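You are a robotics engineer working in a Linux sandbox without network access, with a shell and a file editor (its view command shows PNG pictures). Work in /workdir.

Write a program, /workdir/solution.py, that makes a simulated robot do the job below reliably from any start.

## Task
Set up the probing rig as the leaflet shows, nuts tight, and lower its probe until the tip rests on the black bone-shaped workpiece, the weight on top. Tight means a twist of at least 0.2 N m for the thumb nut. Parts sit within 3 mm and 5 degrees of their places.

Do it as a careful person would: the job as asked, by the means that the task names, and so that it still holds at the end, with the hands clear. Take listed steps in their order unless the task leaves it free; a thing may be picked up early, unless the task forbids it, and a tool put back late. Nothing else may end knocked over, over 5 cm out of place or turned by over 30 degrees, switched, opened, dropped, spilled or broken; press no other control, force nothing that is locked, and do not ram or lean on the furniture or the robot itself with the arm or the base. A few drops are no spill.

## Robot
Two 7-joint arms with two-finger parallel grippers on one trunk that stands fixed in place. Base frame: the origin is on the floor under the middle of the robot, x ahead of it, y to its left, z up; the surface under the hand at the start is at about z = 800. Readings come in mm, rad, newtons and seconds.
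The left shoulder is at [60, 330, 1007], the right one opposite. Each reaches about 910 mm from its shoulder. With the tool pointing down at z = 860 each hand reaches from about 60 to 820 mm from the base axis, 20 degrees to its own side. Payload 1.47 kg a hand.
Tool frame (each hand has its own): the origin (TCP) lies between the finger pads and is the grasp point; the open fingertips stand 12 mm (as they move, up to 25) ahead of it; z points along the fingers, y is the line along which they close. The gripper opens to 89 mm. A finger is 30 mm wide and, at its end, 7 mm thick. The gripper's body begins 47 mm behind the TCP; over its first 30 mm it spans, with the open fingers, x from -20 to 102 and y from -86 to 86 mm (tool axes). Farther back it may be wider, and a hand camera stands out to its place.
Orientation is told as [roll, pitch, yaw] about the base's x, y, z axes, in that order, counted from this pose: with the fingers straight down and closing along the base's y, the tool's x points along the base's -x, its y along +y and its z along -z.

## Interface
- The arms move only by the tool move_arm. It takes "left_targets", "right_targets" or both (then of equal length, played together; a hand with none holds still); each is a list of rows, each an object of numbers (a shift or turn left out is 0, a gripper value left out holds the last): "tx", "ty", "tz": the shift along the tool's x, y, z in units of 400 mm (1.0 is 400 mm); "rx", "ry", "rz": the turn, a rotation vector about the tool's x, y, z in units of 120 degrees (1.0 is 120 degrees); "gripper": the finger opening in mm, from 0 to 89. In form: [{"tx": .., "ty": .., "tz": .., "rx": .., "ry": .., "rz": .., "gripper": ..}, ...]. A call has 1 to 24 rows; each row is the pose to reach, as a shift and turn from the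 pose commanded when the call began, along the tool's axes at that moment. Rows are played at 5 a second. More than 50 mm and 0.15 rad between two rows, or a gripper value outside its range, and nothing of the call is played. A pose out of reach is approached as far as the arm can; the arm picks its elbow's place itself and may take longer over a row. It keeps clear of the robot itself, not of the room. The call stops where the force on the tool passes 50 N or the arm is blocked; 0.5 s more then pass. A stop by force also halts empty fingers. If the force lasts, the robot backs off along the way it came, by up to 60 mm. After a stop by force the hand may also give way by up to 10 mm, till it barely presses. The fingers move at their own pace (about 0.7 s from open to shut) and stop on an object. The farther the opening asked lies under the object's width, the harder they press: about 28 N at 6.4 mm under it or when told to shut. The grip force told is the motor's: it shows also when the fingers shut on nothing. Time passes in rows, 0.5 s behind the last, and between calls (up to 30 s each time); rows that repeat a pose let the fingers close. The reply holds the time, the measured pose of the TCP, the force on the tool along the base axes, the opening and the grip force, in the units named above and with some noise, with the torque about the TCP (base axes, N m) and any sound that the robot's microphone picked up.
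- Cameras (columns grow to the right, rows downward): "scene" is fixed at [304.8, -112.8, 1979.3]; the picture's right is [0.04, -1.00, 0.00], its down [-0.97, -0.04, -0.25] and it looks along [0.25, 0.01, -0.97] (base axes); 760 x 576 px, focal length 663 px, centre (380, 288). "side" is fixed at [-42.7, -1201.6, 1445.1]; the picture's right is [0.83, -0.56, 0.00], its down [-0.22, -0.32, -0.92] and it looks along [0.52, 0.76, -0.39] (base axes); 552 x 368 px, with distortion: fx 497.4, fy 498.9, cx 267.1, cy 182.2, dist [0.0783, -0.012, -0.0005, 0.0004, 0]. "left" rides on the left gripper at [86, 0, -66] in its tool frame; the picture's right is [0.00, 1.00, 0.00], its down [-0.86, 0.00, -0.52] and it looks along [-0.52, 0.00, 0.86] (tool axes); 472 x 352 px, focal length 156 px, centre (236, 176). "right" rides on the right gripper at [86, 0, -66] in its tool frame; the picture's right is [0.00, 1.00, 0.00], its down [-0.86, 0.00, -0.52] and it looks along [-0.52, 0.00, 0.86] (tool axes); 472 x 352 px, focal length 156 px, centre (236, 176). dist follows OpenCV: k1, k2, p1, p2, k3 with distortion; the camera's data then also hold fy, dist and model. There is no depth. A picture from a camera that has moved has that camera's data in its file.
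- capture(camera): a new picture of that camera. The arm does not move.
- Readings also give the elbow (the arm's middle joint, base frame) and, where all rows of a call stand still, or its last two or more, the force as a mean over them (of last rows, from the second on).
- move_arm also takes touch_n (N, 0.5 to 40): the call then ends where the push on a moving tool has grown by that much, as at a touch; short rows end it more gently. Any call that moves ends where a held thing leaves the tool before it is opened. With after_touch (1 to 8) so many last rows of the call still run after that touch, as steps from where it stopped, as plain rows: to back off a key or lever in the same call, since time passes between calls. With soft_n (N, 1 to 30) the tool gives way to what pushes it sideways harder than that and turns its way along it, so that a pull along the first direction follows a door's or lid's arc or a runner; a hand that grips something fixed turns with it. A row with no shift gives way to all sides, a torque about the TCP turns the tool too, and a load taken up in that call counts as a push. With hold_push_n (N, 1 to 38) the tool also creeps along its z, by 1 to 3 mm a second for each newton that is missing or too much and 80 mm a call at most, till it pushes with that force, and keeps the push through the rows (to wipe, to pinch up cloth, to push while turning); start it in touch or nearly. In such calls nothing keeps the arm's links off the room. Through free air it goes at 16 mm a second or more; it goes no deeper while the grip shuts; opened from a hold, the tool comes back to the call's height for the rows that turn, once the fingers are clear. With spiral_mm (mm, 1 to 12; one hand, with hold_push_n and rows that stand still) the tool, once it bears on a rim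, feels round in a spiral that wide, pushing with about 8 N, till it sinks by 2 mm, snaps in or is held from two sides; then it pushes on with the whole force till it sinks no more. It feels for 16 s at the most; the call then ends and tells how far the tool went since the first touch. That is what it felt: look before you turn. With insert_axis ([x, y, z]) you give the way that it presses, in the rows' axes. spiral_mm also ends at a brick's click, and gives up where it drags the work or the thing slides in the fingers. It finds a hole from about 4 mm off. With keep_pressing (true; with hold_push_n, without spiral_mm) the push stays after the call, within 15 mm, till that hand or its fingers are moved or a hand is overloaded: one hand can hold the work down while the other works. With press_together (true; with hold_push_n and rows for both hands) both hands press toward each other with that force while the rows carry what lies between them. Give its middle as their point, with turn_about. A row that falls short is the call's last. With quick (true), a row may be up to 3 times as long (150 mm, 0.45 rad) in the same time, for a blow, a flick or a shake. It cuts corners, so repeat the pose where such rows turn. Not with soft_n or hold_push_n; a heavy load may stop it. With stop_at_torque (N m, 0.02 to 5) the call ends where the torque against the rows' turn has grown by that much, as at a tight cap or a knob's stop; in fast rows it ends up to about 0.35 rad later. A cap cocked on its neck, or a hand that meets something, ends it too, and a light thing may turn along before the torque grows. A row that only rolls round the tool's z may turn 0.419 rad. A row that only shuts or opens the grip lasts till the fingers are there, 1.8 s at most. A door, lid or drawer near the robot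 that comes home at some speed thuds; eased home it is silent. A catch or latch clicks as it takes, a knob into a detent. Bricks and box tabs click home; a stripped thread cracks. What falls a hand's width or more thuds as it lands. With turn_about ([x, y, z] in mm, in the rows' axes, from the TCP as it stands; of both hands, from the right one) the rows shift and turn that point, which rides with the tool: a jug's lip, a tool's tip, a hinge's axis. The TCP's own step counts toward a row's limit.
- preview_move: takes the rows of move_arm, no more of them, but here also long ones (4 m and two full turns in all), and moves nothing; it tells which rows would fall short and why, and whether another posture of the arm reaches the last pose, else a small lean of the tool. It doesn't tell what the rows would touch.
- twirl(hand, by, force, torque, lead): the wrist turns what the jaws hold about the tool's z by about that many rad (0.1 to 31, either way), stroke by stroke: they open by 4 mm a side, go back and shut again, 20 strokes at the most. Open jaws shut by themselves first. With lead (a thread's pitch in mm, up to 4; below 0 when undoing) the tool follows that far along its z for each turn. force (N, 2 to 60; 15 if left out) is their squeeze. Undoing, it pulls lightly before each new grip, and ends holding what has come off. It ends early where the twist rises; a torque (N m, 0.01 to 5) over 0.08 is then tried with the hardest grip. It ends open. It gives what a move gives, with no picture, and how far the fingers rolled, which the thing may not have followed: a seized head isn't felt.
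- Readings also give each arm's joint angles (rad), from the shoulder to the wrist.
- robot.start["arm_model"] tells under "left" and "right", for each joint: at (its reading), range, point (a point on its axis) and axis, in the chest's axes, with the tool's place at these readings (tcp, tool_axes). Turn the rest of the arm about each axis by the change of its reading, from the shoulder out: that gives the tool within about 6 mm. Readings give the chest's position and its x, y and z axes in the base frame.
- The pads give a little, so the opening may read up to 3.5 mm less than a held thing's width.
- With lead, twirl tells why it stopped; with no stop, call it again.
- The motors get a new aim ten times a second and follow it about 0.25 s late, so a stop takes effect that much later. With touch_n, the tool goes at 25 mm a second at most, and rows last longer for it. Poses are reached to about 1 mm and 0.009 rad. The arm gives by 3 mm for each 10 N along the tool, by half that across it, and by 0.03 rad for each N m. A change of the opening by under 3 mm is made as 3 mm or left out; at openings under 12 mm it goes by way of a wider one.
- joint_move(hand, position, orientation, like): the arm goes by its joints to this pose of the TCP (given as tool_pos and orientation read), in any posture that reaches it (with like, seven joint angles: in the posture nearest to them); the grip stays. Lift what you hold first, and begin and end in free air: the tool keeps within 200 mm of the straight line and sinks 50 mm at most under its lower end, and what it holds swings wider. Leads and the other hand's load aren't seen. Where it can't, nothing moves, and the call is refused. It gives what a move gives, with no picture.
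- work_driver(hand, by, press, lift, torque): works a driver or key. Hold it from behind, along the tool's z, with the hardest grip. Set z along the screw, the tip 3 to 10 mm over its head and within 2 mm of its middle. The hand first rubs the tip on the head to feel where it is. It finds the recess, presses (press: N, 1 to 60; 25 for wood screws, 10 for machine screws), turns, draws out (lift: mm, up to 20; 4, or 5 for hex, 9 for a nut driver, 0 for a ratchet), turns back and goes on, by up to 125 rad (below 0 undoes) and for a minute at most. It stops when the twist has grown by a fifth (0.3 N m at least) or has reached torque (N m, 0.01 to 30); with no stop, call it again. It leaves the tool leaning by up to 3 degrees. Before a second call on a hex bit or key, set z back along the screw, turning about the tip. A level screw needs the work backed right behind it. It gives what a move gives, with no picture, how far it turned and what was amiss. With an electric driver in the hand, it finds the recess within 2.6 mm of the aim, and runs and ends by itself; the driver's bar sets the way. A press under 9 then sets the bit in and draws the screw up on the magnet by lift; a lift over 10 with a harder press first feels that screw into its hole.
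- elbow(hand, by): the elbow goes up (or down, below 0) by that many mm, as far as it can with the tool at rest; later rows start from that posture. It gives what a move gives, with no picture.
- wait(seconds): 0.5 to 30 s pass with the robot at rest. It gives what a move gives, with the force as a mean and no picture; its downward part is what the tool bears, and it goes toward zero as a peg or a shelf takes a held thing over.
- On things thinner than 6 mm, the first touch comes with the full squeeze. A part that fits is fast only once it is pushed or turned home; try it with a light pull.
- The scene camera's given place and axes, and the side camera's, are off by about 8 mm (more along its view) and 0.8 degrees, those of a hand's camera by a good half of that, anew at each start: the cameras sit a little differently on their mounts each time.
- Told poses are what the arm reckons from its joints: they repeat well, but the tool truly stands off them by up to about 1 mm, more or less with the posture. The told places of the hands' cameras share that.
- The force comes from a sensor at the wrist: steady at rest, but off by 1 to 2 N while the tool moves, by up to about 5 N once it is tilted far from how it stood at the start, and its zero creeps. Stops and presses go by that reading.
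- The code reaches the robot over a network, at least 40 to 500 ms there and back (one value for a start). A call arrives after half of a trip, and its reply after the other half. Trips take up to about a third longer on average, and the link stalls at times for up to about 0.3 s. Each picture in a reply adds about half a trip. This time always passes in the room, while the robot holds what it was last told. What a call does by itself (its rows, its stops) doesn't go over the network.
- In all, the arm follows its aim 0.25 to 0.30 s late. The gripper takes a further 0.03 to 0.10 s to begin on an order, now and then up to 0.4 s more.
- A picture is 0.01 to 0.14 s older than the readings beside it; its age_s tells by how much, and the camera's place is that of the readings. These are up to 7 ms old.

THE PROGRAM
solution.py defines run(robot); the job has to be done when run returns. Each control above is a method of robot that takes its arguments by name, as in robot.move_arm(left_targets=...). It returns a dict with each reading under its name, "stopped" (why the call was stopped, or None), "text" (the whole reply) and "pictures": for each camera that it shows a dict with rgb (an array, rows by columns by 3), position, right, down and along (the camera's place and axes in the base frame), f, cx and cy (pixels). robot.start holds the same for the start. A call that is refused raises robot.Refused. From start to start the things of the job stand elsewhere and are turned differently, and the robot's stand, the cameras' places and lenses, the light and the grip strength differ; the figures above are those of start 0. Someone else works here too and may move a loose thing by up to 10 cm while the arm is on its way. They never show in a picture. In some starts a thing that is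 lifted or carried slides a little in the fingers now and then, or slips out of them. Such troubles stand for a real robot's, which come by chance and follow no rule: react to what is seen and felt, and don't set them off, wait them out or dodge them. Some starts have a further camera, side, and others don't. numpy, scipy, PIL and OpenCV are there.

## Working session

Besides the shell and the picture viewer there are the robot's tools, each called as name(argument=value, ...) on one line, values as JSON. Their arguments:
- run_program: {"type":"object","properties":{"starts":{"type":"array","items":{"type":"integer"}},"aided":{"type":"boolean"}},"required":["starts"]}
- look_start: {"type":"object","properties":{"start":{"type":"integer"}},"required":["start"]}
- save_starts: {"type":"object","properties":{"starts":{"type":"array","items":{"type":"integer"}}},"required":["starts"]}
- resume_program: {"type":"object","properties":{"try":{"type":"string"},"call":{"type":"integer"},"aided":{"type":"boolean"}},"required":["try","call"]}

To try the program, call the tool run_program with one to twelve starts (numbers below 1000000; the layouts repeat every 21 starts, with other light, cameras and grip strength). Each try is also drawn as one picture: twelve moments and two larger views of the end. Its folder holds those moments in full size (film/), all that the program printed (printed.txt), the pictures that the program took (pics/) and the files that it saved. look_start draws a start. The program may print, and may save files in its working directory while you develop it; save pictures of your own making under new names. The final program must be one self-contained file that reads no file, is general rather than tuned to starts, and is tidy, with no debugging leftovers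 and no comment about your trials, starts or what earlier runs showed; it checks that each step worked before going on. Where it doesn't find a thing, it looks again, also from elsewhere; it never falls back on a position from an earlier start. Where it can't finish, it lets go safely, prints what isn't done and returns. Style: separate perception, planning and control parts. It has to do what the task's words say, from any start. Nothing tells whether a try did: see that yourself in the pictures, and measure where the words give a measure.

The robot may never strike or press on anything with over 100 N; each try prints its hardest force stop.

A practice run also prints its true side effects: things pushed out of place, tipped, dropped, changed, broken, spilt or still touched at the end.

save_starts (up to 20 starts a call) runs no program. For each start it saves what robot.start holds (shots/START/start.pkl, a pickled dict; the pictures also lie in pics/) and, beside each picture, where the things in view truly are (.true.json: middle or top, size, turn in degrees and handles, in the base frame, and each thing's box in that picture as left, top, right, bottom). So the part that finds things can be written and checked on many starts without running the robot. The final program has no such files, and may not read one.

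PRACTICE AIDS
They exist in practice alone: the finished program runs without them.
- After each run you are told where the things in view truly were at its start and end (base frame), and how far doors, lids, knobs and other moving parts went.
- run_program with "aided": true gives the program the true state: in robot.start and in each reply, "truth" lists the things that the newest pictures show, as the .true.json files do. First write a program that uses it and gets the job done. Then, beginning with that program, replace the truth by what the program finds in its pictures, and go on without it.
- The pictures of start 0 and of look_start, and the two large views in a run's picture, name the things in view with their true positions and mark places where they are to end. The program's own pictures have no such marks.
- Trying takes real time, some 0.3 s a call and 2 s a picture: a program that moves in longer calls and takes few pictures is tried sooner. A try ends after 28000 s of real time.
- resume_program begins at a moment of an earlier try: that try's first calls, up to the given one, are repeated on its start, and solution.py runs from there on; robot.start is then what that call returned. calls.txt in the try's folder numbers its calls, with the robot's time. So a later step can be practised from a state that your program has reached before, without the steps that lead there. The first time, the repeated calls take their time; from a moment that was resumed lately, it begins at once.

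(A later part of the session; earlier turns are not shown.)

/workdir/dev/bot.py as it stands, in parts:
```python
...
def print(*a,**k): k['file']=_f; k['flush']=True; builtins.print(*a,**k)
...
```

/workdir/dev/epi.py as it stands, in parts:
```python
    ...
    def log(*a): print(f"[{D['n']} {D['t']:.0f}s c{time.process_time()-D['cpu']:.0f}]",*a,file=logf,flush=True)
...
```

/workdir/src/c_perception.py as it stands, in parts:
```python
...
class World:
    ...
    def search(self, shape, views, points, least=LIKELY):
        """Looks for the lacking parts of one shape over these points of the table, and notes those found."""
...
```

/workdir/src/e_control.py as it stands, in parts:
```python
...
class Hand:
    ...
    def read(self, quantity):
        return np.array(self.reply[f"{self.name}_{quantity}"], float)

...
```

run_program(starts=[0,1,3,5], aided=true)

```text
start 0: the program ran to its end; ended at 1179 s after 551 calls; force stops 0; side effects: none; picture: runs/010_start0/film.png
truly, at the start (base frame, mm): probing base middle [553.0, -60.0, 858.0], turned 178.0 degrees; locating dowel middle [633.0, 290.0, 827.0], turned 109.0 degrees; locating dowel middle [568.0, 432.0, 821.0], turned 144.0 degrees; locating dowel middle [640.0, 416.0, 821.0], turned 18.0 degrees; locating dowel middle [740.0, 285.0, 827.0], turned 156.0 degrees; locating dowel middle [646.0, 145.0, 827.0], turned 92.0 degrees; bone-shaped workpiece middle [770.0, 358.0, 819.0], turned -160.0 degrees; bowed workpiece middle [728.0, 185.0, 819.0], turned -90.0 degrees; round workpiece middle [658.0, 191.0, 819.0], turned 75.0 degrees; datum ball middle [587.0, 118.0, 828.0], turned 52.0 degrees; bridge column middle [677.0, -310.0, 842.0], turned -73.0 degrees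; bridge column middle [691.0, -393.0, 842.0], turned -2.0 degrees; probe bridge middle [739.0, -326.0, 822.0], turned -88.0 degrees; guide bush middle [571.0, -255.0, 819.0], turned 51.0 degrees; plunger probe middle [670.0, -510.0, 821.0], turned -10.0 degrees; probe weight middle [545.0, -487.0, 807.0], turned 52.0 degrees
truly, at the end (base frame, mm): probing base middle [553.0, -60.0, 858.0], turned 178.0 degrees; locating dowel middle [646.0, -11.0, 827.0], turned 80.0 degrees; locating dowel middle [511.0, -99.0, 827.0], turned 146.0 degrees; locating dowel middle [521.0, -14.0, 827.0], turned -27.0 degrees; locating dowel middle [613.0, -115.0, 824.0], turned 37.0 degrees; locating dowel middle [587.0, -10.0, 827.0], turned 79.0 degrees; bone-shaped workpiece middle [554.0, -94.0, 838.0], turned -174.0 degrees; bowed workpiece middle [723.0, 245.0, 819.0], turned -90.0 degrees; round workpiece middle [521.0, -14.0, 831.0], turned 59.0 degrees; datum ball middle [456.0, -12.0, 835.0], turned 66.0 degrees; bridge column middle [673.0, -307.0, 842.0], turned -80.0 degrees; bridge column middle [452.0, -97.0, 854.0], turned 26.0 degrees; probe bridge middle [740.0, -326.0, 822.0], turned -88.0 degrees; guide bush middle [527.0, -55.0, 831.0], turned -149.0 degrees; plunger probe middle [543.0, -58.0, 847.0], turned -27.0 degrees; probe weight middle [552.0, -102.0, 857.0], turned 63.0 degrees
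e: [-0.3, -0.2, -0.4]
left_mean force: [-0.2, -0.21, -0.25]
left_wrist_torque: [0.03, -0.01, 0.02]
left_width: 34.0
left_grasp_force: 0.1
left_joint angles: [-0.572, -0.667, 0.009, 2.295, 0.007, 1.513, -0.567]
left_elbow: [-57.0, 253.9, 1270.0]
right_tool_pos: [454.8, -95.0, 949.8]
right_orientation: [0.089, 0.009, 2.035]
right_contact_force: [0.5, 0.0, -0.8]
right_mean force: [0.36, -0.03, -0.8]
right_wrist_torque: [-0.02, 0.1, 0.0]
right_width: 0.0
right_grasp_force: 17.0
right_joint angles: [0.398, 0.052, 0.143, 2.014, -0.01, 1.166, 1.651]
right_elbow: [119.0, -297.0, 1297.0]
chest position: [-0.2, -0.1, 1007.1]
chest axes: [[1.0, 0.0, 0.0], [0.0, 1.0, 0.0], [0.0, 0.0, 1.0]]
fingers rolled: 0.0
strokes: 0
stopped: the jaws are shut, and hold nothing
t: 1048.7
left_tool_pos: [300.0, 479.3, 1080.6]
left_orientation: [0.002, 0.002, 3.14]
left_contact_force: [-0.2, -0.3, -0.2]
left_mean force: [-0.22, -0.24, -0.28]
left_wrist_torque: [0.05, 0.0, 0.02]
left_width: 34.0
left_grasp_force: 0.2
left_joint angles: [-0.572, -0.667, 0.009, 2.295, 0.007, 1.513, -0.567]
left_elbow: [-57.0, 253.9, 1270.0]
right_tool_pos: [454.8, -95.0, 949.8]
right_orientation: [0.089, 0.009, 2.035]
right_contact_force: [0.5, -0.1, -0.8]
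right_mean force: [0.42, -0.05, -0.82]
right_wrist_torque: [0.0, 0.08, -0.01]
right_width: 0.0
right_grasp_force: 16.6
right_joint angles: [0.398, 0.052, 0.143, 2.014, -0.01, 1.166, 1.651]
right_elbow: [119.0, -297.0, 1297.0]
chest position: [-0.2, -0.1, 1007.1]
chest axes: [[1.0, 0.0, 0.0], [0.0, 1.0, 0.0], [0.0, 0.0, 1.0]]
fingers rolled: 0.0
strokes: 0
stopped: the jaws are shut, and hold nothing
t: 1051.0
left_tool_pos: [300.0, 479.3, 1080.6]
left_orientation: [0.002, 0.002, 3.14]
left_contact_force: [-0.1, -0.1, -0.5]
left_mean force: [-0.21, -0.26, -0.27]
left_wrist_torque: [0.0, 0.01, 0.02]
left_width: 34.0
left_grasp_force: 0.1
left_joint angles: [-0.572, -0.667, 0.009, 2.295, 0.007, 1.513, -0.567]
left_elbow: [-57.0, 253.9, 1270.0]
right_tool_pos: [454.8, -95.0, 949.8]
right_orientation: [0.089, 0.009, 2.035]
right_contact_force: [0.3, 0.2, -0.8]
right_mean force: [0.44, -0.03, -0.82]
right_wrist_torque: [-0.03, 0.06, 0.0]
right_width: 0.0
right_grasp_force: 16.7
right_joint angles: [0.398, 0.052, 0.143, 2.014, -0.01, 1.166, 1.651]
right_elbow: [119.0, -297.0, 1297.0]
chest position: [-0.2, -0.1, 1007.1]
chest axes: [[1.0, 0.0, 0.0], [0.0, 1.0, 0.0], [0.0, 0.0, 1.0]]
fingers rolled: 0.0
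strokes: 0
stopped: the jaws are shut, and hold nothing

start 1: the program ran to its end; ended at 869 s after 488 calls; force stops 0; side effects: none; picture: runs/010_start1/film.png
truly, at the start (base frame, mm): probing base middle [560.0, 65.0, 858.0], turned -90.0 degrees; locating dowel middle [490.0, 475.0, 827.0], turned -90.0 degrees; locating dowel middle [473.0, 367.0, 827.0], turned 26.0 degrees; locating dowel middle [521.0, 502.0, 827.0], turned -16.0 degrees; locating dowel middle [566.0, 339.0, 827.0], turned -117.0 degrees; locating dowel middle [434.0, 301.0, 806.0], turned 90.0 degrees; bone-shaped workpiece middle [668.0, 462.0, 819.0], turned -121.0 degrees; bowed workpiece middle [628.0, 285.0, 819.0], turned -90.0 degrees; round workpiece middle [561.0, 428.0, 819.0], turned 163.0 degrees; datum ball middle [485.0, 519.0, 828.0], turned 108.0 degrees; bridge column middle [403.0, -319.0, 811.0], turned 92.0 degrees; bridge column middle [588.0, -366.0, 842.0], turned -37.0 degrees; probe bridge middle [635.0, -235.0, 822.0], turned -90.0 degrees; guide bush middle [576.0, -130.0, 818.0], turned -98.0 degrees; plunger probe middle [516.0, -120.0, 830.0], turned 154.0 degrees; probe weight middle [525.0, -388.0, 811.0], turned 47.0 degrees
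truly, at the end (base frame, mm): probing base middle [560.0, 65.0, 858.0], turned -90.0 degrees; locating dowel middle [508.0, 97.0, 827.0], turned -136.0 degrees; locating dowel middle [600.0, 25.0, 827.0], turned 85.0 degrees; locating dowel middle [508.0, 157.0, 827.0], turned -47.0 degrees; locating dowel middle [600.0, 105.0, 827.0], turned 180.0 degrees; locating dowel middle [311.0, 288.0, 806.0], turned 106.0 degrees; bone-shaped workpiece middle [600.0, 69.0, 831.0], turned -90.0 degrees; bowed workpiece middle [516.0, 127.0, 831.0], turned -90.0 degrees; round workpiece middle [516.0, 34.0, 831.0], turned 101.0 degrees; datum ball middle [515.0, -33.0, 835.0], turned 31.0 degrees; bridge column middle [600.0, -36.0, 854.0], turned -87.0 degrees; bridge column middle [600.0, 165.0, 854.0], turned 5.0 degrees; probe bridge middle [635.0, -235.0, 822.0], turned -90.0 degrees; guide bush middle [576.0, -130.0, 818.0], turned -98.0 degrees; plunger probe middle [519.0, -121.0, 829.0], turned 154.0 degrees; probe weight middle [525.0, -389.0, 811.0], turned 47.0 degrees
02, -0.06, 0.03]
right_width: 0.0
right_grasp_force: 22.5
right_joint angles: [0.44, 0.728, 0.028, 1.03, 0.087, 1.552, 0.878]
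right_elbow: [271.1, -228.8, 1191.0]
chest position: [0.0, -0.0, 1007.0]
chest axes: [[1.0, 0.0, 0.0], [0.0, 1.0, 0.0], [0.0, 0.0, 1.0]]
fingers rolled: 0.0
strokes: 0
stopped: the jaws are shut, and hold nothing
t: 861.7
left_tool_pos: [300.1, 480.5, 1080.5]
left_orientation: [0.0, -0.002, 3.138]
left_contact_force: [0.5, 0.7, -0.5]
left_mean force: [0.54, 0.71, -0.4]
left_wrist_torque: [-0.11, 0.06, 0.0]
left_width: 32.8
left_grasp_force: 0.1
left_joint angles: [-0.567, -0.661, 0.005, 2.292, 0.002, 1.513, -0.565]
left_elbow: [-57.1, 255.1, 1270.0]
right_tool_pos: [605.0, -35.4, 948.6]
right_orientation: [0.063, -0.187, 2.71]
right_contact_force: [-0.5, -0.1, -0.1]
right_mean force: [-0.51, -0.17, -0.15]
right_wrist_torque: [-0.01, -0.07, 0.02]
right_width: 0.0
right_grasp_force: 22.7
right_joint angles: [0.44, 0.728, 0.028, 1.03, 0.087, 1.552, 0.878]
right_elbow: [271.1, -228.8, 1191.0]
chest position: [0.0, -0.0, 1007.0]
chest axes: [[1.0, 0.0, 0.0], [0.0, 1.0, 0.0], [0.0, 0.0, 1.0]]
fingers rolled: 0.0
strokes: 0
stopped: the jaws are shut, and hold nothing
Traceback (most recent call last):
  File "solution.py", line 1904, in run
    try: _real_run(Rec())
         ~~~~~~~~~^^^^^^^
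  File "solution.py", line 1806, in run
    job.do(step)
    ~~~~~~^^^^^^
  File "solution.py", line 1881, in do
    try: return _do(self,step)
                ~~~^^^^^^^^^^^
  File "solution.py", line 1788, in do
    part, move, direct = self.plan(step)
                         ~~~~~~~~~^^^^^^
  File "solution.py", line 1888, in plan
    r=_plan(self,step); part,m,direct=r[:3]; L=lambda T:np.degrees(np.arccos(-T[2,2]))*np.sign(T[2,0]+1e-3)
  File "solution.py", line 1704, in plan
    goal = Station(step.shape, world.goal(step), self.arms, terrain, step.stroke + 8.0, RELEASE_GAP)
                               ~~~~~~~~~~^^^^^^
  File "solution.py", line 1080, in goal
    real = np.array([apply(self.mounted[mate], top) for mate, top in zip(step.mates, tops)])
                           ~~~~~~~~~~~~^^^^^^
KeyError: Step(shape=<<run_path>.Flat object at 0x7fd502790f50>, place=(0.0, 40.0, 72.0), stroke=26.0, sunk=0.0, mates=(Step(shape=<<run_path>.Turned object at 0x7fd502d9a850>, place=(-100.0, 40.0, 0.0), stroke=0.0, sunk=0.0, mates=()), Step(shape=<<run_path>.Turned object at 0x7fd502d9a850>, place=(100.0, 40.0, 0.0), stroke=0.0, sunk=0.0, mates=())))

start 3: the program ran to its end; ended at 1212 s after 582 calls; force stops 0; side effects: none; picture: runs/010_start3/film.png
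truly, at the start (base frame, mm): probing base middle [549.0, 13.0, 858.0], turned 7.0 degrees; locating dowel middle [707.0, 318.0, 827.0], turned -42.0 degrees; locating dowel middle [674.0, 318.0, 827.0], turned -72.0 degrees; locating dowel middle [563.0, 365.0, 827.0], turned -73.0 degrees; locating dowel middle [645.0, 379.0, 827.0], turned 11.0 degrees; locating dowel middle [576.0, 317.0, 827.0], turned -88.0 degrees; bone-shaped workpiece middle [642.0, 465.0, 818.0], turned -168.0 degrees; bowed workpiece middle [631.0, 216.0, 819.0], turned 67.0 degrees; round workpiece middle [713.0, 368.0, 819.0], turned -92.0 degrees; datum ball middle [717.0, 193.0, 834.0], turned 51.0 degrees; bridge column middle [545.0, -219.0, 842.0], turned 25.0 degrees; bridge column middle [714.0, -131.0, 836.0], turned -25.0 degrees; probe bridge middle [685.0, -285.0, 822.0], turned -90.0 degrees; guide bush middle [625.0, -374.0, 818.0], turned -93.0 degrees; plunger probe middle [609.0, -216.0, 879.0], turned -90.0 degrees; probe weight middle [498.0, -410.0, 812.0], turned 114.0 degrees
truly, at the end (base frame, mm): probing base middle [549.0, 13.0, 858.0], turned 7.0 degrees; locating dowel middle [587.0, -28.0, 827.0], turned -61.0 degrees; locating dowel middle [524.0, -43.0, 827.0], turned -123.0 degrees; locating dowel middle [465.0, -51.0, 827.0], turned -118.0 degrees; locating dowel middle [505.0, 47.0, 827.0], turned -4.0 degrees; locating dowel middle [584.0, 57.0, 827.0], turned 122.0 degrees; bone-shaped workpiece middle [541.0, 51.0, 831.0], turned 7.0 degrees; bowed workpiece middle [494.0, -40.0, 831.0], turned 7.0 degrees; round workpiece middle [587.0, -29.0, 831.0], turned -122.0 degrees; datum ball middle [652.0, -20.0, 835.0], turned -24.0 degrees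; bridge column middle [544.0, -219.0, 842.0], turned 25.0 degrees; bridge column middle [445.0, 40.0, 854.0], turned 5.0 degrees; probe bridge middle [544.0, 52.0, 896.0], turned -173.0 degrees; guide bush middle [626.0, -374.0, 819.0], turned -95.0 degrees; plunger probe middle [542.0, 54.0, 894.0], turned -46.0 degrees; probe weight middle [550.0, 141.0, 807.0], turned -148.0 degrees
80.0, 1079.7]
left_orientation: [-0.004, -0.002, 3.14]
left_contact_force: [-0.1, -0.4, 0.0]
left_mean force: [-0.01, -0.39, -0.12]
left_wrist_torque: [0.06, -0.02, 0.01]
left_width: 34.0
left_grasp_force: 0.0
left_joint angles: [-0.572, -0.667, 0.01, 2.299, 0.003, 1.508, -0.565]
left_elbow: [-57.1, 254.0, 1270.0]
right_tool_pos: [445.0, 39.6, 937.2]
right_orientation: [0.016, 0.007, 1.281]
right_contact_force: [0.8, 0.3, 1.1]
right_mean force: [0.76, 0.23, 1.13]
right_wrist_torque: [-0.04, 0.11, 0.01]
right_width: 41.2
right_grasp_force: 0.0
right_joint angles: [0.696, 0.248, 0.072, 1.815, -0.007, 1.093, 2.63]
right_elbow: [152.1, -249.0, 1278.0]
chest position: [-0.0, 0.1, 1007.2]
chest axes: [[1.0, 0.0, 0.0], [0.0, 1.0, 0.0], [0.0, 0.0, 1.0]]
fingers rolled: 15.533
strokes: 6
t: 956.8
left_tool_pos: [300.1, 480.1, 1079.7]
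left_orientation: [-0.004, -0.002, 3.14]
left_contact_force: [-0.1, -0.4, -0.1]
left_mean force: [-0.03, -0.35, -0.21]
left_wrist_torque: [0.08, -0.02, 0.01]
left_width: 34.0
left_grasp_force: 0.1
left_joint angles: [-0.571, -0.667, 0.01, 2.299, 0.003, 1.508, -0.565]
left_elbow: [-57.1, 254.0, 1270.0]
right_tool_pos: [445.3, 39.1, 936.5]
right_orientation: [0.005, -0.023, 2.712]
right_contact_force: [0.5, 0.2, 0.9]
right_mean force: [0.52, 0.19, 0.97]
right_wrist_torque: [-0.03, 0.06, 0.0]
right_width: 41.2
right_grasp_force: 0.0
right_joint angles: [0.555, 0.253, 0.223, 1.815, -0.042, 1.093, 1.22]
right_elbow: [158.9, -255.0, 1278.1]
chest position: [-0.0, 0.1, 1007.2]
chest axes: [[1.0, 0.0, 0.0], [0.0, 1.0, 0.0], [0.0, 0.0, 1.0]]
fingers rolled: 4.52
strokes: 4
stopped: it turns too hard, or the strokes slip, at about 0.22 N m
t: 1024.0
left_tool_pos: [300.1, 480.0, 1079.7]
left_orientation: [-0.005, -0.002, 3.14]
left_contact_force: [0.1, -0.4, -0.2]
left_mean force: [0.04, -0.46, -0.26]
left_wrist_torque: [0.07, 0.02, 0.01]
left_width: 34.0
left_grasp_force: 0.1
left_joint angles: [-0.571, -0.667, 0.01, 2.299, 0.002, 1.508, -0.564]
left_elbow: [-57.1, 254.0, 1270.0]
right_tool_pos: [445.1, 39.7, 937.3]
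right_orientation: [0.011, -0.003, 1.171]
right_contact_force: [0.9, 0.5, 0.6]
right_mean force: [0.87, 0.55, 0.73]
right_wrist_torque: [-0.07, 0.12, 0.0]
right_width: 41.2
right_grasp_force: 0.0
right_joint angles: [0.688, 0.239, 0.08, 1.829, -0.009, 1.077, 2.74]
right_elbow: [150.0, -250.0, 1278.9]
chest position: [-0.0, 0.1, 1007.2]
chest axes: [[1.0, 0.0, 0.0], [0.0, 1.0, 0.0], [0.0, 0.0, 1.0]]
fingers rolled: 17.279
strokes: 7

start 5: the program ran to its end; ended at 885 s after 428 calls; force stops 0; side effects: none; picture: runs/010_start5/film.png
truly, at the start (base frame, mm): probing base middle [536.0, 73.0, 858.0], turned -90.0 degrees; locating dowel middle [463.0, 298.0, 827.0], turned -1.0 degrees; locating dowel middle [458.0, 330.0, 827.0], turned 27.0 degrees; locating dowel middle [516.0, 207.0, 818.0], turned 137.0 degrees; locating dowel middle [444.0, 452.0, 821.0], turned -81.0 degrees; locating dowel middle [515.0, 331.0, 827.0], turned 141.0 degrees; bone-shaped workpiece middle [630.0, 429.0, 819.0], turned -90.0 degrees; bowed workpiece middle [637.0, 278.0, 819.0], turned 110.0 degrees; round workpiece middle [567.0, 432.0, 819.0], turned 70.0 degrees; datum ball middle [476.0, 561.0, 811.0], turned -176.0 degrees; bridge column middle [422.0, -160.0, 811.0], turned -90.0 degrees; bridge column middle [536.0, -313.0, 842.0], turned 77.0 degrees; probe bridge middle [641.0, -280.0, 822.0], turned 81.0 degrees; guide bush middle [445.0, -297.0, 813.0], turned -179.0 degrees; plunger probe middle [549.0, -259.0, 827.0], turned 73.0 degrees; probe weight middle [440.0, -373.0, 810.0], turned 58.0 degrees
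truly, at the end (base frame, mm): probing base middle [536.0, 73.0, 858.0], turned -90.0 degrees; locating dowel middle [484.0, 165.0, 827.0], turned -32.0 degrees; locating dowel middle [576.0, 33.0, 827.0], turned 142.0 degrees; locating dowel middle [512.0, 35.0, 824.0], turned 139.0 degrees; locating dowel middle [576.0, 113.0, 827.0], turned -159.0 degrees; locating dowel middle [484.0, 105.0, 827.0], turned 117.0 degrees; bone-shaped workpiece middle [576.0, 77.0, 831.0], turned -90.0 degrees; bowed workpiece middle [492.0, 136.0, 831.0], turned -89.0 degrees; round workpiece middle [495.0, 39.0, 838.0], turned 6.0 degrees; datum ball middle [491.0, -25.0, 835.0], turned 142.0 degrees; bridge column middle [411.0, -164.0, 811.0], turned -87.0 degrees; bridge column middle [577.0, 173.0, 854.0], turned 122.0 degrees; probe bridge middle [641.0, -280.0, 822.0], turned 81.0 degrees; guide bush middle [445.0, -297.0, 813.0], turned -179.0 degrees; plunger probe middle [545.0, -271.0, 827.0], turned 73.0 degrees; probe weight middle [440.0, -373.0, 810.0], turned 58.0 degrees
Traceback (most recent call last):
  File "solution.py", line 1904, in run
    try: _real_run(Rec())
         ~~~~~~~~~^^^^^^^
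  File "solution.py", line 1806, in run
    job.do(step)
    ~~~~~~^^^^^^
  File "solution.py", line 1881, in do
    try: return _do(self,step)
                ~~~^^^^^^^^^^^
  File "solution.py", line 1788, in do
    part, move, direct = self.plan(step)
                         ~~~~~~~~~^^^^^^
  File "solution.py", line 1888, in plan
    r=_plan(self,step); part,m,direct=r[:3]; L=lambda T:np.degrees(np.arccos(-T[2,2]))*np.sign(T[2,0]+1e-3)
  File "solution.py", line 1704, in plan
    goal = Station(step.shape, world.goal(step), self.arms, terrain, step.stroke + 8.0, RELEASE_GAP)
                               ~~~~~~~~~~^^^^^^
  File "solution.py", line 1080, in goal
    real = np.array([apply(self.mounted[mate], top) for mate, top in zip(step.mates, tops)])
                           ~~~~~~~~~~~~^^^^^^
KeyError: Step(shape=<<run_path>.Flat object at 0x7fc230a2cf50>, place=(0.0, 40.0, 72.0), stroke=26.0, sunk=0.0, mates=(Step(shape=<<run_path>.Turned object at 0x7fc231036850>, place=(-100.0, 40.0, 0.0), stroke=0.0, sunk=0.0, mates=()), Step(shape=<<run_path>.Turned object at 0x7fc231036850>, place=(100.0, 40.0, 0.0), stroke=0.0, sunk=0.0, mates=())))
```

```bash
cd /workdir && sed -i '/print(self.reply\["text"\])/d' src/e_control.py && cat > lg.py <<'EOF'
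import sys,glob,re
def err(l):
    m=re.search(r'TRUTH \[([^\]]*)\]',l)
    return max(abs(float(x)) for x in m.group(1).split()) if m else 0
for d in sorted(glob.glob(f'runs/{sys.argv[1]}*')):
    print('#####',d); L=open(d+'/log.txt').read().split('\n'); mode=sys.argv[2] if len(sys.argv)>2 else 's'
    if mode in('s','S'):
        out=''
        for l in L:
            n=l[1:].split(' ')[0]
            if '=== STEP' in l: out+='\n'+l.split('STEP')[1][:9]+f'@{n}'
            elif 'PLAN' in l: out+=' '+re.sub(r'.*tilt (\d+) sup \S+ (\w) cost (\S+) grasp \S+ lean (\S+) (.{3}).*',r'[t\1 \2\3 \4 \5]',l).replace(' 0>0 dir','').replace(' dir','').replace('t0 ','')
            elif 'SETBACK' in l: out+=f' !{n} '+l.split('SETBACK')[1][:70]
            elif 'spiral' in l: out+=f' spiral@{n}'
            elif 'NOTE' in l: out+=f' {n}:'+l.split('NOTE')[1][:90]
            elif 'Error' in l: out+=' '+l[:100]
            elif ' END' in l: out+='\n'+l
            elif mode=='S' and ' fit ' in l and err(l)>2.5: out+=f" {l.split()[4][:9]}@{n}e{err(l):.0f}"
        print(out[1:])
    else:
        a,b=int(sys.argv[2]),int(sys.argv[3]); on=False
        for l in L:
            if l.startswith('['): on=a<=int(l[1:].split(' ')[0])<=b
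            if on and ' wait ' not in l and not('joint' in l and 'STOP' not in l and len(sys.argv)<5): print(re.sub(r' +',' ',re.sub(r'^\[(\d+) \S+ \S+\]',r'\1',l)).replace('[ ','[').replace(' ]',']').replace('touch_n=','t').replace('move_','m').replace('. ',' ').replace('.]',']')[:260])
EOF
python3 lg.py 010 S
```

```text
##### runs/010_start0
find_prin@21e12 find_prin@21e10 find_prin@21e13 find_prin@21e13 find_prin@21e11 find_prin@21e13
 0 dowel@102 [L0.5 10>10] fit_load@121e11 fit_mount@130e13
 1 dowel@130 [L0.3] fit_load@149e3 spiral@152 spiral@154
 2 dowel@161 [L0.2] fit_load@181e10
 3 dowel@190 [L0.3] spiral@211
 4 dowel@218 [L0.2]
 5 round @245 [L0.2]
 6 bowed @274 [L0.5] gone@278e59 !278  something has moved
 7 bone-s@278 [t6 L1.5 5>10] fit_mount@294e13 fit_mount@297e13 spiral@300 spiral@302 spiral@304 !304  the bone-shaped workpiece did not go home
 8 datum @307 [L0.6] spiral@328
 9 column@335 [R0.8] !348  the arm stopped on its way: stopped (right hand): the held thing left
 10 colum@351 [R0.8]
 11 bridg@381 [R0.5] gone@385e3 fit_load@397e226 fit_load@400e226 fit_mount@409e226
 12 thumb@409 [R0.5]
 13 thumb@443 [t6 R1.1 -4>-5]
 14 guide@475 [R0.6] fit_mount@491e226 fit_mount@494e226 fit_mount@503e72
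 15 probe@503 [t93 R1.7 -3>90] follow_pa@507e3 follow_pa@510e3 !519  the base has moved
 16 weigh@522 [R0.6] fit_mount@538e70 fit_mount@541e71 fit_mount@550e127
[551 1178s c62] END
##### runs/010_start1
find_prin@21e4 find_prin@21e3 find_prin@21e5 find_prin@21e4 find_prin@72e3 find_prin@72e3 find_prin@72e3
 0 dowel@104 [L0.3] fit_load@124e3 spiral@127 spiral@129
 1 dowel@136 [L0.4]
 2 dowel@166 [L0.3]
 3 dowel@195 [L0.2]
 4 dowel@223 [t90 R4.0 -20>70] !237  joint_move was refused: it found no way there; nothing moved
 5 round @240 [L0.3] fit_load@258e3 fit_mount@258e64 fit_mount@261e64 fit_mount@270e3
 6 bowed @270 [L0.4]
 7 bone-s@300 [t9 L1.6 8>5]
 8 datum @328 [L0.6]
 9 column@357 [R1.3 20>20]
 10 colum@387 [t90 R2.5 -15>75]
 11 bridg@418 [R0.6] gone@424e4 !424  something has moved
 12 thumb@424 [R1.1 15>15]
 13 thumb@456 [t23 R1.1 13>-10] gone@461e4
 14 guide@488 KeyError: Step(shape=<<run_path>.Flat object at 0x7fd502790f50>, place=(0.0, 40.0, 72.0), stroke=26.
[488 868s c69] END
##### runs/010_start3
find_prin@70e4 find_prin@70e3 find_prin@70e4
 0 dowel@104 [L0.3]
 1 dowel@133 [L0.4]
 2 dowel@161 [L0.2]
 3 dowel@190 [L0.2] fit_load@210e10
 4 dowel@219 [L0.3] spiral@243
 5 round @250 [L0.2]
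 6 bowed @280 [L0.9]
 7 bone-s@309 [t10 L1.7 10>5]
 8 datum @338 [L0.8]
 9 column@367 [R0.9 5>5]
 10 colum@398 [R1.5 15>15] !410  there is no clear way for the arm
 11 bridg@413 [R0.6 5>5]
 12 thumb@443 [R1.0]
 13 thumb@477 [R2.3 -25>-25] !494  joint_move was refused: it found no way there; nothing moved
 14 guide@497 [R0.4] fit_load@514e427 fit_mount@514e7 fit_load@517e428 fit_mount@517e7 fit_mount@526e427
 15 probe@526 [R0.2] fit_load@542e4 fit_mount@542e427 fit_load@545e4 fit_mount@545e427 fit_mount@555e24
 16 weigh@555 [t13 R0.8 13>0] fit_mount@569e24 fit_mount@572e24 fit_mount@581e178
[582 1212s c50] END
##### runs/010_start5
find_prin@21e6 find_prin@21e8 find_prin@21e7 find_prin@21e6 find_prin@21e7 find_prin@21e8
 0 dowel@108 [L0.3] spiral@131 spiral@133
 1 dowel@140 [L0.5] spiral@165 spiral@167
 2 dowel@174 [L0.2]
 3 dowel@203 [L0.2] spiral@225
 4 dowel@232 [t49 R2.3 11>50] !249  joint_move was refused: it found no way there; nothing moved
 5 round @252 [L0.3] fit_mount@270e6 fit_mount@273e6 spiral@276 spiral@278 spiral@280 !280  the round workpiece did not go home
 6 bowed @283 [L0.4]
 7 bone-s@313 [L1.1 10>10]
 8 datum @342 [t90 L4.1 -20>70] spiral@365
 9 column@372 [R1.3 15>15]
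 10 colum@403 [t90 L2.5 -15>75] !417  joint_move was refused: it found no way there; nothing moved
 11 bridg@420 !420  there is no way to take the bridge
 12 thumb@420 [L0.5] gone@424e12 !424  something has moved
 13 thumb@424 [L0.5] gone@428e13 !428  something has moved
 14 guide@428 KeyError: Step(shape=<<run_path>.Flat object at 0x7fc230a2cf50>, place=(0.0, 40.0, 72.0), stroke=26.
[428 884s c67] END
```

```bash
cd /workdir && python3 lg.py 010_start3 425 476 | grep -v "follow_base\|follow_part"; python3 lg.py 010_start0 388 402 | grep -v "follow_base"
```

```text
##### runs/010_start3
425 r m 2 at [684.8 -286.7 834.9] err [0.2 -0.5 0.1] [4 0 -0] F [-0.2 0.3 1.3] w34.0 
426 r m 4 t20.0 at [684.6 -286.6 854.5] err [-0 -0.4 -0.3] [4 0 -0] F [0.4 0.4 -1.5] w34.0 
431 fit fit_load bridge sup 0.69 seen 670 moved [0.2 -0 0.9] [-3 12 -0] TRUTH [0.9 0.2 -0.3] tilt 0.6/0
432 r m 6 t8.0 at [542.2 51.8 940.8] err [0.4 -0.6 -0.6] [1 2 1] F [0.3 0.4 -1.3] w34.0 
434 fit fit_load bridge sup 0.72 seen 673 moved [0.1 0 0.3] [-0 -2 2] TRUTH [0.6 0.1 0.1] tilt 0.0/0
435 r m 1 t8.0 at [542.4 51.9 937.7] err [0.6 -0.4 -0.3] [0 -0 2] F [0.4 0.1 -1.2] w34.0 
436 r m 16 t4.0 at [542.3 51.9 907.5] err [0.5 -0.4 0.5] [-1 7 4] F [0.5 0.3 0.7] w34.0 
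437 r m 2 at [542.2 51.8 907] err [0.4 -0.5 -0] [2 -3 2] F [0.4 0.3 0.8] w45.5 
438 r m 6 t8.0 at [542 51.7 932.8] err [0.2 -0.6 0.1] [2 -3 2] F [0.1 0.2 0.9] w45.5 
441 r m 7 t20.0 at [542.1 51.9 968.1] err [0.3 -0.4 0.4] [2 -3 2] F [0.1 0.2 0.9] w45.5 
443 fit fit_mounted bridge sup 0.86 seen 739 moved [0.6 0.2 -6.9] [-11 88 1] TRUTH [0.4 0.4 1.1] tilt 5.1/5
443 === STEP 12 thumb nut
443 PLAN thumb nut [679 -435 809] tilt 0 sup 0.67 R cost 1.0 grasp 0.75 lean 0>0 direct
444 r m 2 at [542.2 51.9 967.7] err [0.4 -0.4 -0] [2 -3 2] F [0.2 0 0.8] w38.9 
450 r m 8 t8.0 at [679.4 -435.3 847] err [0.3 -0.4 -0.3] [0 -3 4] F [0.5 0.2 0.8] w38.9 
453 r m 1 t8.0 at [679.4 -435.3 847.3] err [0.4 -0.3 -0] [1 -4 4] F [0.6 0.2 0.6] w38.9 
454 r m 8 t4.0 at [679.4 -435.4 832.5] err [0.4 -0.4 -0] [1 -4 4] F [0.5 0.3 0.5] w38.9 
455 r m 2 at [679.5 -435.3 832.8] err [0.5 -0.3 0.3] [1 -4 4] F [0.7 0.4 0.7] w27.1 
456 r m 4 t20.0 at [679 -435.4 852] err [0 -0.4 -0.5] [1 -4 4] F [0.3 0.4 0] w27.1 
461 fit fit_load thumb sup 0.70 seen 143 moved [-0.2 0 -0.6] [1 2 -0] 
462 r m 6 t8.0 at [445.3 40 955] err [-0 0.3 0.4] [1 -2 -0] F [0.5 0.7 0] w27.1 
464 fit fit_load thumb sup 0.70 seen 142 moved [-0.1 0 -0.1] [-1 3 -0] 
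465 r m 1 t8.0 at [445.5 39.7 951.3] err [0.1 -0 -0.4] [-1 2 -0] F [0.6 0.3 0.2] w27.1 
466 r m 5 t4.0 at [445.7 40.3 943.1] err [0.3 0.6 0.4] [-1 2 -0] F [0.4 0.4 -0.2] w27.1 
467 r twirl by=30.0 force=15.0 torque=0.35 lead=1.25 at [444.6 39.5 939.7] err [-0.8 -0.2 -3] [-4 -9 -2808] F [0.8 0.5 0.9] w41.2 
 fingers rolled: 18.5 | strokes: 7 torque [-0.06 0.12 0]
468 r twirl by=30.0 force=15.0 torque=0.35 lead=1.25 at [445 39.6 937.2] err [0.4 0.1 -2.5] [8 12 166] F [0.8 0.3 1.1] w41.2 
 fingers rolled: 15.533 | strokes: 6 torque [-0.04 0.11 0.01]
469 r twirl by=30.0 force=15.0 torque=0.35 lead=1.25 at [445.3 39.1 936.5] err [0.3 -0.5 -0.7] [35 3 1431] F [0.5 0.2 0.9] w41.2 STOP it turns too hard, or the strokes slip, at about 0.22 N m 
 fingers rolled: 4.52 | strokes: 4 | stopped: it turns too hard, or the strokes slip, at about 0.22 N m torque [-0.03 0.06 0]
470 r twirl by=30.0 force=15.0 torque=0.35 lead=1.25 at [445.1 39.7 937.3] err [-0.2 0.6 0.8] [-23 -2 -1541] F [0.9 0.5 0.6] w41.2 
 fingers rolled: 17.279 | strokes: 7 torque [-0.07 0.12 0]
471 r m 2 at [445 39.7 937.3] err [-0.1 0 0] [0 0 0] F [0.7 0.4 0.8] w53.1 
472 r m 2 t8.0 at [444.9 39.5 946] err [-0.2 -0.2 -0.6] [0 0 0] F [0.6 0.4 0.8] w53.1 
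475 r m 7 t20.0 at [444.7 39.5 981.8] err [-0.4 -0.2 0.2] [0 0 0] F [0.6 0.3 0.6] w53.1 
##### runs/010_start0
388 fit follow_part bridge sup 0.80 seen 1417 moved [0.1 0.1 0.3] [0 0 -0] TRUTH [0.5 -0.4 -0.8] tilt 0.0/0
389 r m 1 t8.0 at [739.5 -326.7 857.5] err [0 -0.3 -0.1] [2 -2 3] F [0.1 0.8 -0.2] w46.0 
390 r m 12 t4.0 at [739.1 -326.6 835.3] err [-0.4 -0.2 -0] [2 0 3] F [0.3 0.6 -0.2] w46.0 
391 r m 2 at [739.2 -326.3 835.8] err [-0.3 0.1 0.5] [2 0 3] F [0.3 0.8 -0.4] w34.0 
392 r m 4 t20.0 at [739.6 -326.3 855.7] err [0.1 0.1 0.4] [2 -2 3] F [0.4 0.6 -0.4] w10.0 STOP the held thing left the tool 
397 fit fit_load bridge sup 0.34 seen 494 moved [0.2 -0.2 0.2] [0 -0 2] TRUTH [-189.5 225.6 119.5] tilt 0.1/0
398 r m 3 t8.0 at [552.9 -100 957.2] err [0 0.2 -0.4] [-2 0 -4] F [0.8 0.5 -0.6] w0.0 
400 fit fit_load bridge sup 0.36 seen 502 moved [0.1 -0.1 -0.6] [-0 1 -0] TRUTH [-189.7 225.7 111.3] tilt 0.1/0
401 r m 2 t8.0 at [554.7 -99.9 949.4] err [0.3 0.2 0.2] [-2 0 -4] F [0.4 0.7 -0.5] w0.0 
402 r m 16 t4.0 at [554.5 -100.1 918] err [0.1 -0 -0.2] [-2 0 -4] F [0 0.8 -0.3] w0.0 
```

```bash
cd /workdir/dev && python3 dv.py 010_start3 f 430 433 459 462
```

```text
Traceback (most recent call last):
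  File "/workdir/dev/dv.py", line 19, in <module>
    v=lv(run,n)
  File "/workdir/dev/dv.py", line 12, in lv
    d=pickle.load(open(f'{rd(run)}/dbg/v{n:04d}.pkl','rb')); v=View(d['picture'],d['told'],d['seat'],d['tool'],d['opening']); v.rgb=d['picture']['rgb']; v.truth=d['truth']; v.n=n
                  ~~~~^^^^^^^^^^^^^^^^^^^^^^^^^^^^^^^^^^^^
FileNotFoundError: [Errno 2] No such file or directory: '/workdir/runs/010_start3/dbg/v0430.pkl'
```

```bash
cd /workdir/dev && python3 dv.py 010_start3 h0 452 461 464 474 477 434
```

```text
(no output)
```

View /workdir/pics/a.png

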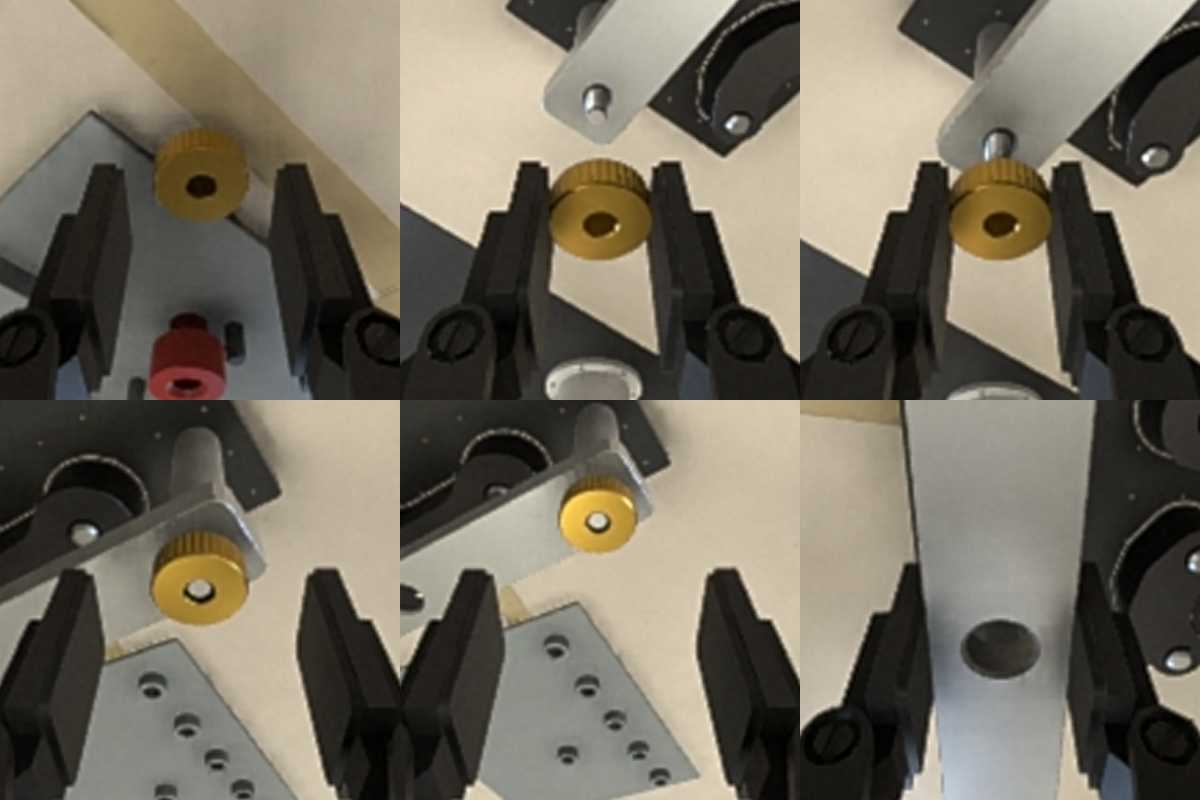

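```bash
cd /workdir && python3 lg.py 010_start3 477 477 | head -3;  python3 lg.py 010_start0 425 443 | grep -v "follow_base"; python3 lg.py 010_start0 345 349 j| grep -v follow_base; python3 lg.py 010_start1 233 237 j;  python3 lg.py 010_start3 407 410 j; python3 lg.py 010_start0 320 331 | grep -v follow_base
```

```text
##### runs/010_start3
477 fit follow_base base p sup 0.86 seen 1174 moved [-0.3 0.2 -0] [-0 0 1] TRUTH [-0.2 -0.2] yaw 7.48/7.0
477 fit fit_mounted thumb sup 0.74 seen 318 moved [0.1 0.2 -0.5] [-16 -15 0] 
##### runs/010_start0
427 fit fit_load thumb sup 0.52 seen 134 moved [-0.3 0.4 -0.2] [-1 -5 -0] 
428 r m 6 t8.0 at [650.4 -103.7 950.9] err [0.1 -0.3 0.3] [1 -2 -3] F [0.7 0.7 -1] w26.8 
430 fit fit_load thumb sup 0.53 seen 133 moved [-0.1 0.1 0] [0 -1 -0] 
431 r m 1 t8.0 at [650.6 -103.5 947.1] err [0.4 0 -0.5] [1 -3 -2] F [0.3 0.8 -1.5] w26.8 
432 r m 5 t4.0 at [651.2 -103.3 938.9] err [1 0.2 0.3] [1 -5 -2] F [2.5 0.7 -0.5] w26.8 
433 r twirl by=30.0 force=15.0 torque=0.35 lead=1.25 at [651.7 -103.5 934.3] err [1.5 0 -4.3] [-12 1 -2796] F [0 0.8 -0.7] w40.8 
 fingers rolled: 18.5 | strokes: 7 torque [-0.13 -0.01 0]
434 r twirl by=30.0 force=15.0 torque=0.35 lead=1.25 at [651.9 -102.9 931.2] err [0.2 0.6 -3.1] [7 -10 -16] F [0.3 0.5 -0.3] w40.8 
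 fingers rolled: 15.708 | strokes: 6 torque [-0.09 0.04 0]
435 r twirl by=30.0 force=15.0 torque=0.35 lead=1.25 at [652.4 -104 928.7] err [0.5 -1.1 -2.5] [-4 -8 1992] F [0.2 0.6 -1.2] w40.8 STOP it turns too hard, or the strokes slip, at about 0.33 N m 
 fingers rolled: 4.084 | strokes: 4 | stopped: it turns too hard, or the strokes slip, at about 0.33 N m torque [-0.1 0.02 0]
436 r twirl by=30.0 force=15.0 torque=0.35 lead=1.25 at [651.4 -103.6 928.5] err [-1 0.4 -0.2] [-4 -7 851] F [0 0.4 -0.8] w40.8 STOP it turns too hard, or the strokes slip, at about 0.31 N m 
 fingers rolled: 1.972 | strokes: 4 | stopped: it turns too hard, or the strokes slip, at about 0.31 N m torque [-0.07 0 0]
437 r m 2 at [651.4 -103.6 928.5] err [0 0 0] [0 0 0] F [0.4 0.6 -0.9] w52.4 
438 r m 4 t8.0 at [651.4 -103.5 946] err [0 0.1 -0.4] [0 0 0] F [0.4 0.7 -1] w52.4 
441 r m 7 t20.0 at [651.1 -103.7 981.6] err [-0.3 -0.1 0.2] [0 0 0] F [0.4 0.5 -0.7] w52.8 
443 fit fit_mounted thumb sup 0.54 seen 238 moved [1.2 0.3 -0.7] [3 12 0] 
443 === STEP 13 thumb nut
443 PLAN thumb nut [546 -194 809] tilt 6 sup 0.51 R cost 1.1 grasp 0.66 lean -4>-5 direct
##### runs/010_start0
345 r m 13 t4.0 at [676.6 -310.2 883.6] err [-0.2 -0.4 -0.1] [2 -2 3] F [0.4 0.6 -0.7] w34.4 
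346 r m 2 at [676.8 -309.3 883.7] err [-0 0.5 0] [2 -2 3] F [0.2 0.5 -0.2] w22.0 
347 r m 4 t20.0 at [676.9 -310.2 903.7] err [0.1 -0.4 0] [2 -2 3] F [0.5 0.5 -0.7] w22.0 
348 r joint at [675.8 -310.2 952.9] err [-0.2 0.2 -0.5] [1 -1 -0] F [0.7 0.8 -0.2] w0.0 STOP the held thing left the tool 
348 SETBACK the arm stopped on its way: stopped (right hand): the held thing left the tool; the commanded pose is now the measured one
349 r m 2 at [675.8 -310.3 952.9] err [0 -0.1 0] [0 0 0] F [0.6 1 -0.1] w10.8 
##### runs/010_start1
233 r m 9 t4.0 at [417.3 300.8 831] err [0.1 0.2 0.3] [-2 2 -6] F [-0.5 0 -0.1] w23.8 
234 r m 2 at [417 301 830.9] err [-0.2 0.4 0.2] [-2 2 3] F [-0.3 0 0] w11.5 
235 r m 4 t20.0 at [417.1 300.5 850.7] err [-0.1 -0.1 0] [-2 3 3] F [-0.3 0.1 -0.5] w11.5 
236 r joint at [416.6 300.3 899.8] err [0.4 -0.3 -0.8] [-2 0 0] F [-0.1 -0.1 -0.4] w11.5 
237 REFUSED joint_move it found no way there; nothing moved
237 SETBACK joint_move was refused: it found no way there; nothing moved
##### runs/010_start3
407 r m 1 t8.0 at [541.1 -220 911.5] err [0.4 -0.1 -0.5] [0 -0 4] F [0.2 0.5 0.8] w33.3 
408 r m 12 t4.0 at [540.9 -220.3 889.6] err [0.2 -0.4 -0.1] [-0 2 5] F [0.4 0.8 0.6] w33.3 
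409 r m 2 at [541.1 -220.4 890] err [0.4 -0.5 0.3] [0 -0 0] F [0.3 0.6 0.4] w21.4 
410 r m 4 t20.0 at [540.7 -220.5 909.2] err [0 -0.6 -0.5] [0 -0 0] F [0.2 0.5 0.2] w21.4 
410 SETBACK there is no clear way for the arm
##### runs/010_start0
322 fit fit_load datum sup 0.58 seen 159 moved [0 0.3 0.1] [3 3 -0] TRUTH [-0.1 0.9 -0.4] tilt 0.3/0
323 l m 6 t8.0 at [456.5 -11.3 864.1] err [-0.3 0 -0.3] [1 4 -3] F [-0.1 0.1 -0.9] w22.0 
325 fit fit_load datum sup 0.60 seen 155 moved [0.2 0 0.3] [-4 -0 0] TRUTH [0.2 1.6 -0.7] tilt 2.4/0
326 l m 1 t8.0 at [456.2 -11 861.3] err [-0 -0.1 0.2] [0 1 -3] F [-0.3 0.1 -1.1] w22.0 
327 l m 8 t4.0 at [456.3 -10.5 856] err [0.1 0.4 10.9] [2 3 -3] F [-0.6 0.7 -0.7] w22.0 STOP touch 
328 l m 2 hold_push_n=10.0 spiral_mm=4.0 insert_axis=[-0.04 0 1] at [455.2 -10.1 846.6] err [-1.1 0.4 -9.4] [-9 -10 0] F [-0.1 -0.3 0] w22.0 STOP it sank and bears again, or is held from two sides 
329 l m 2 at [455.1 -10.1 846.6] err [-0.1 0 0] [0 0 0] F [-0.2 -0.4 -0.2] w33.5 
330 l m 10 t8.0 at [455.5 -10.2 894.5] err [0.3 -0.1 0.4] [0 0 0] F [-0.3 -0.1 -0.5] w34.0 
```

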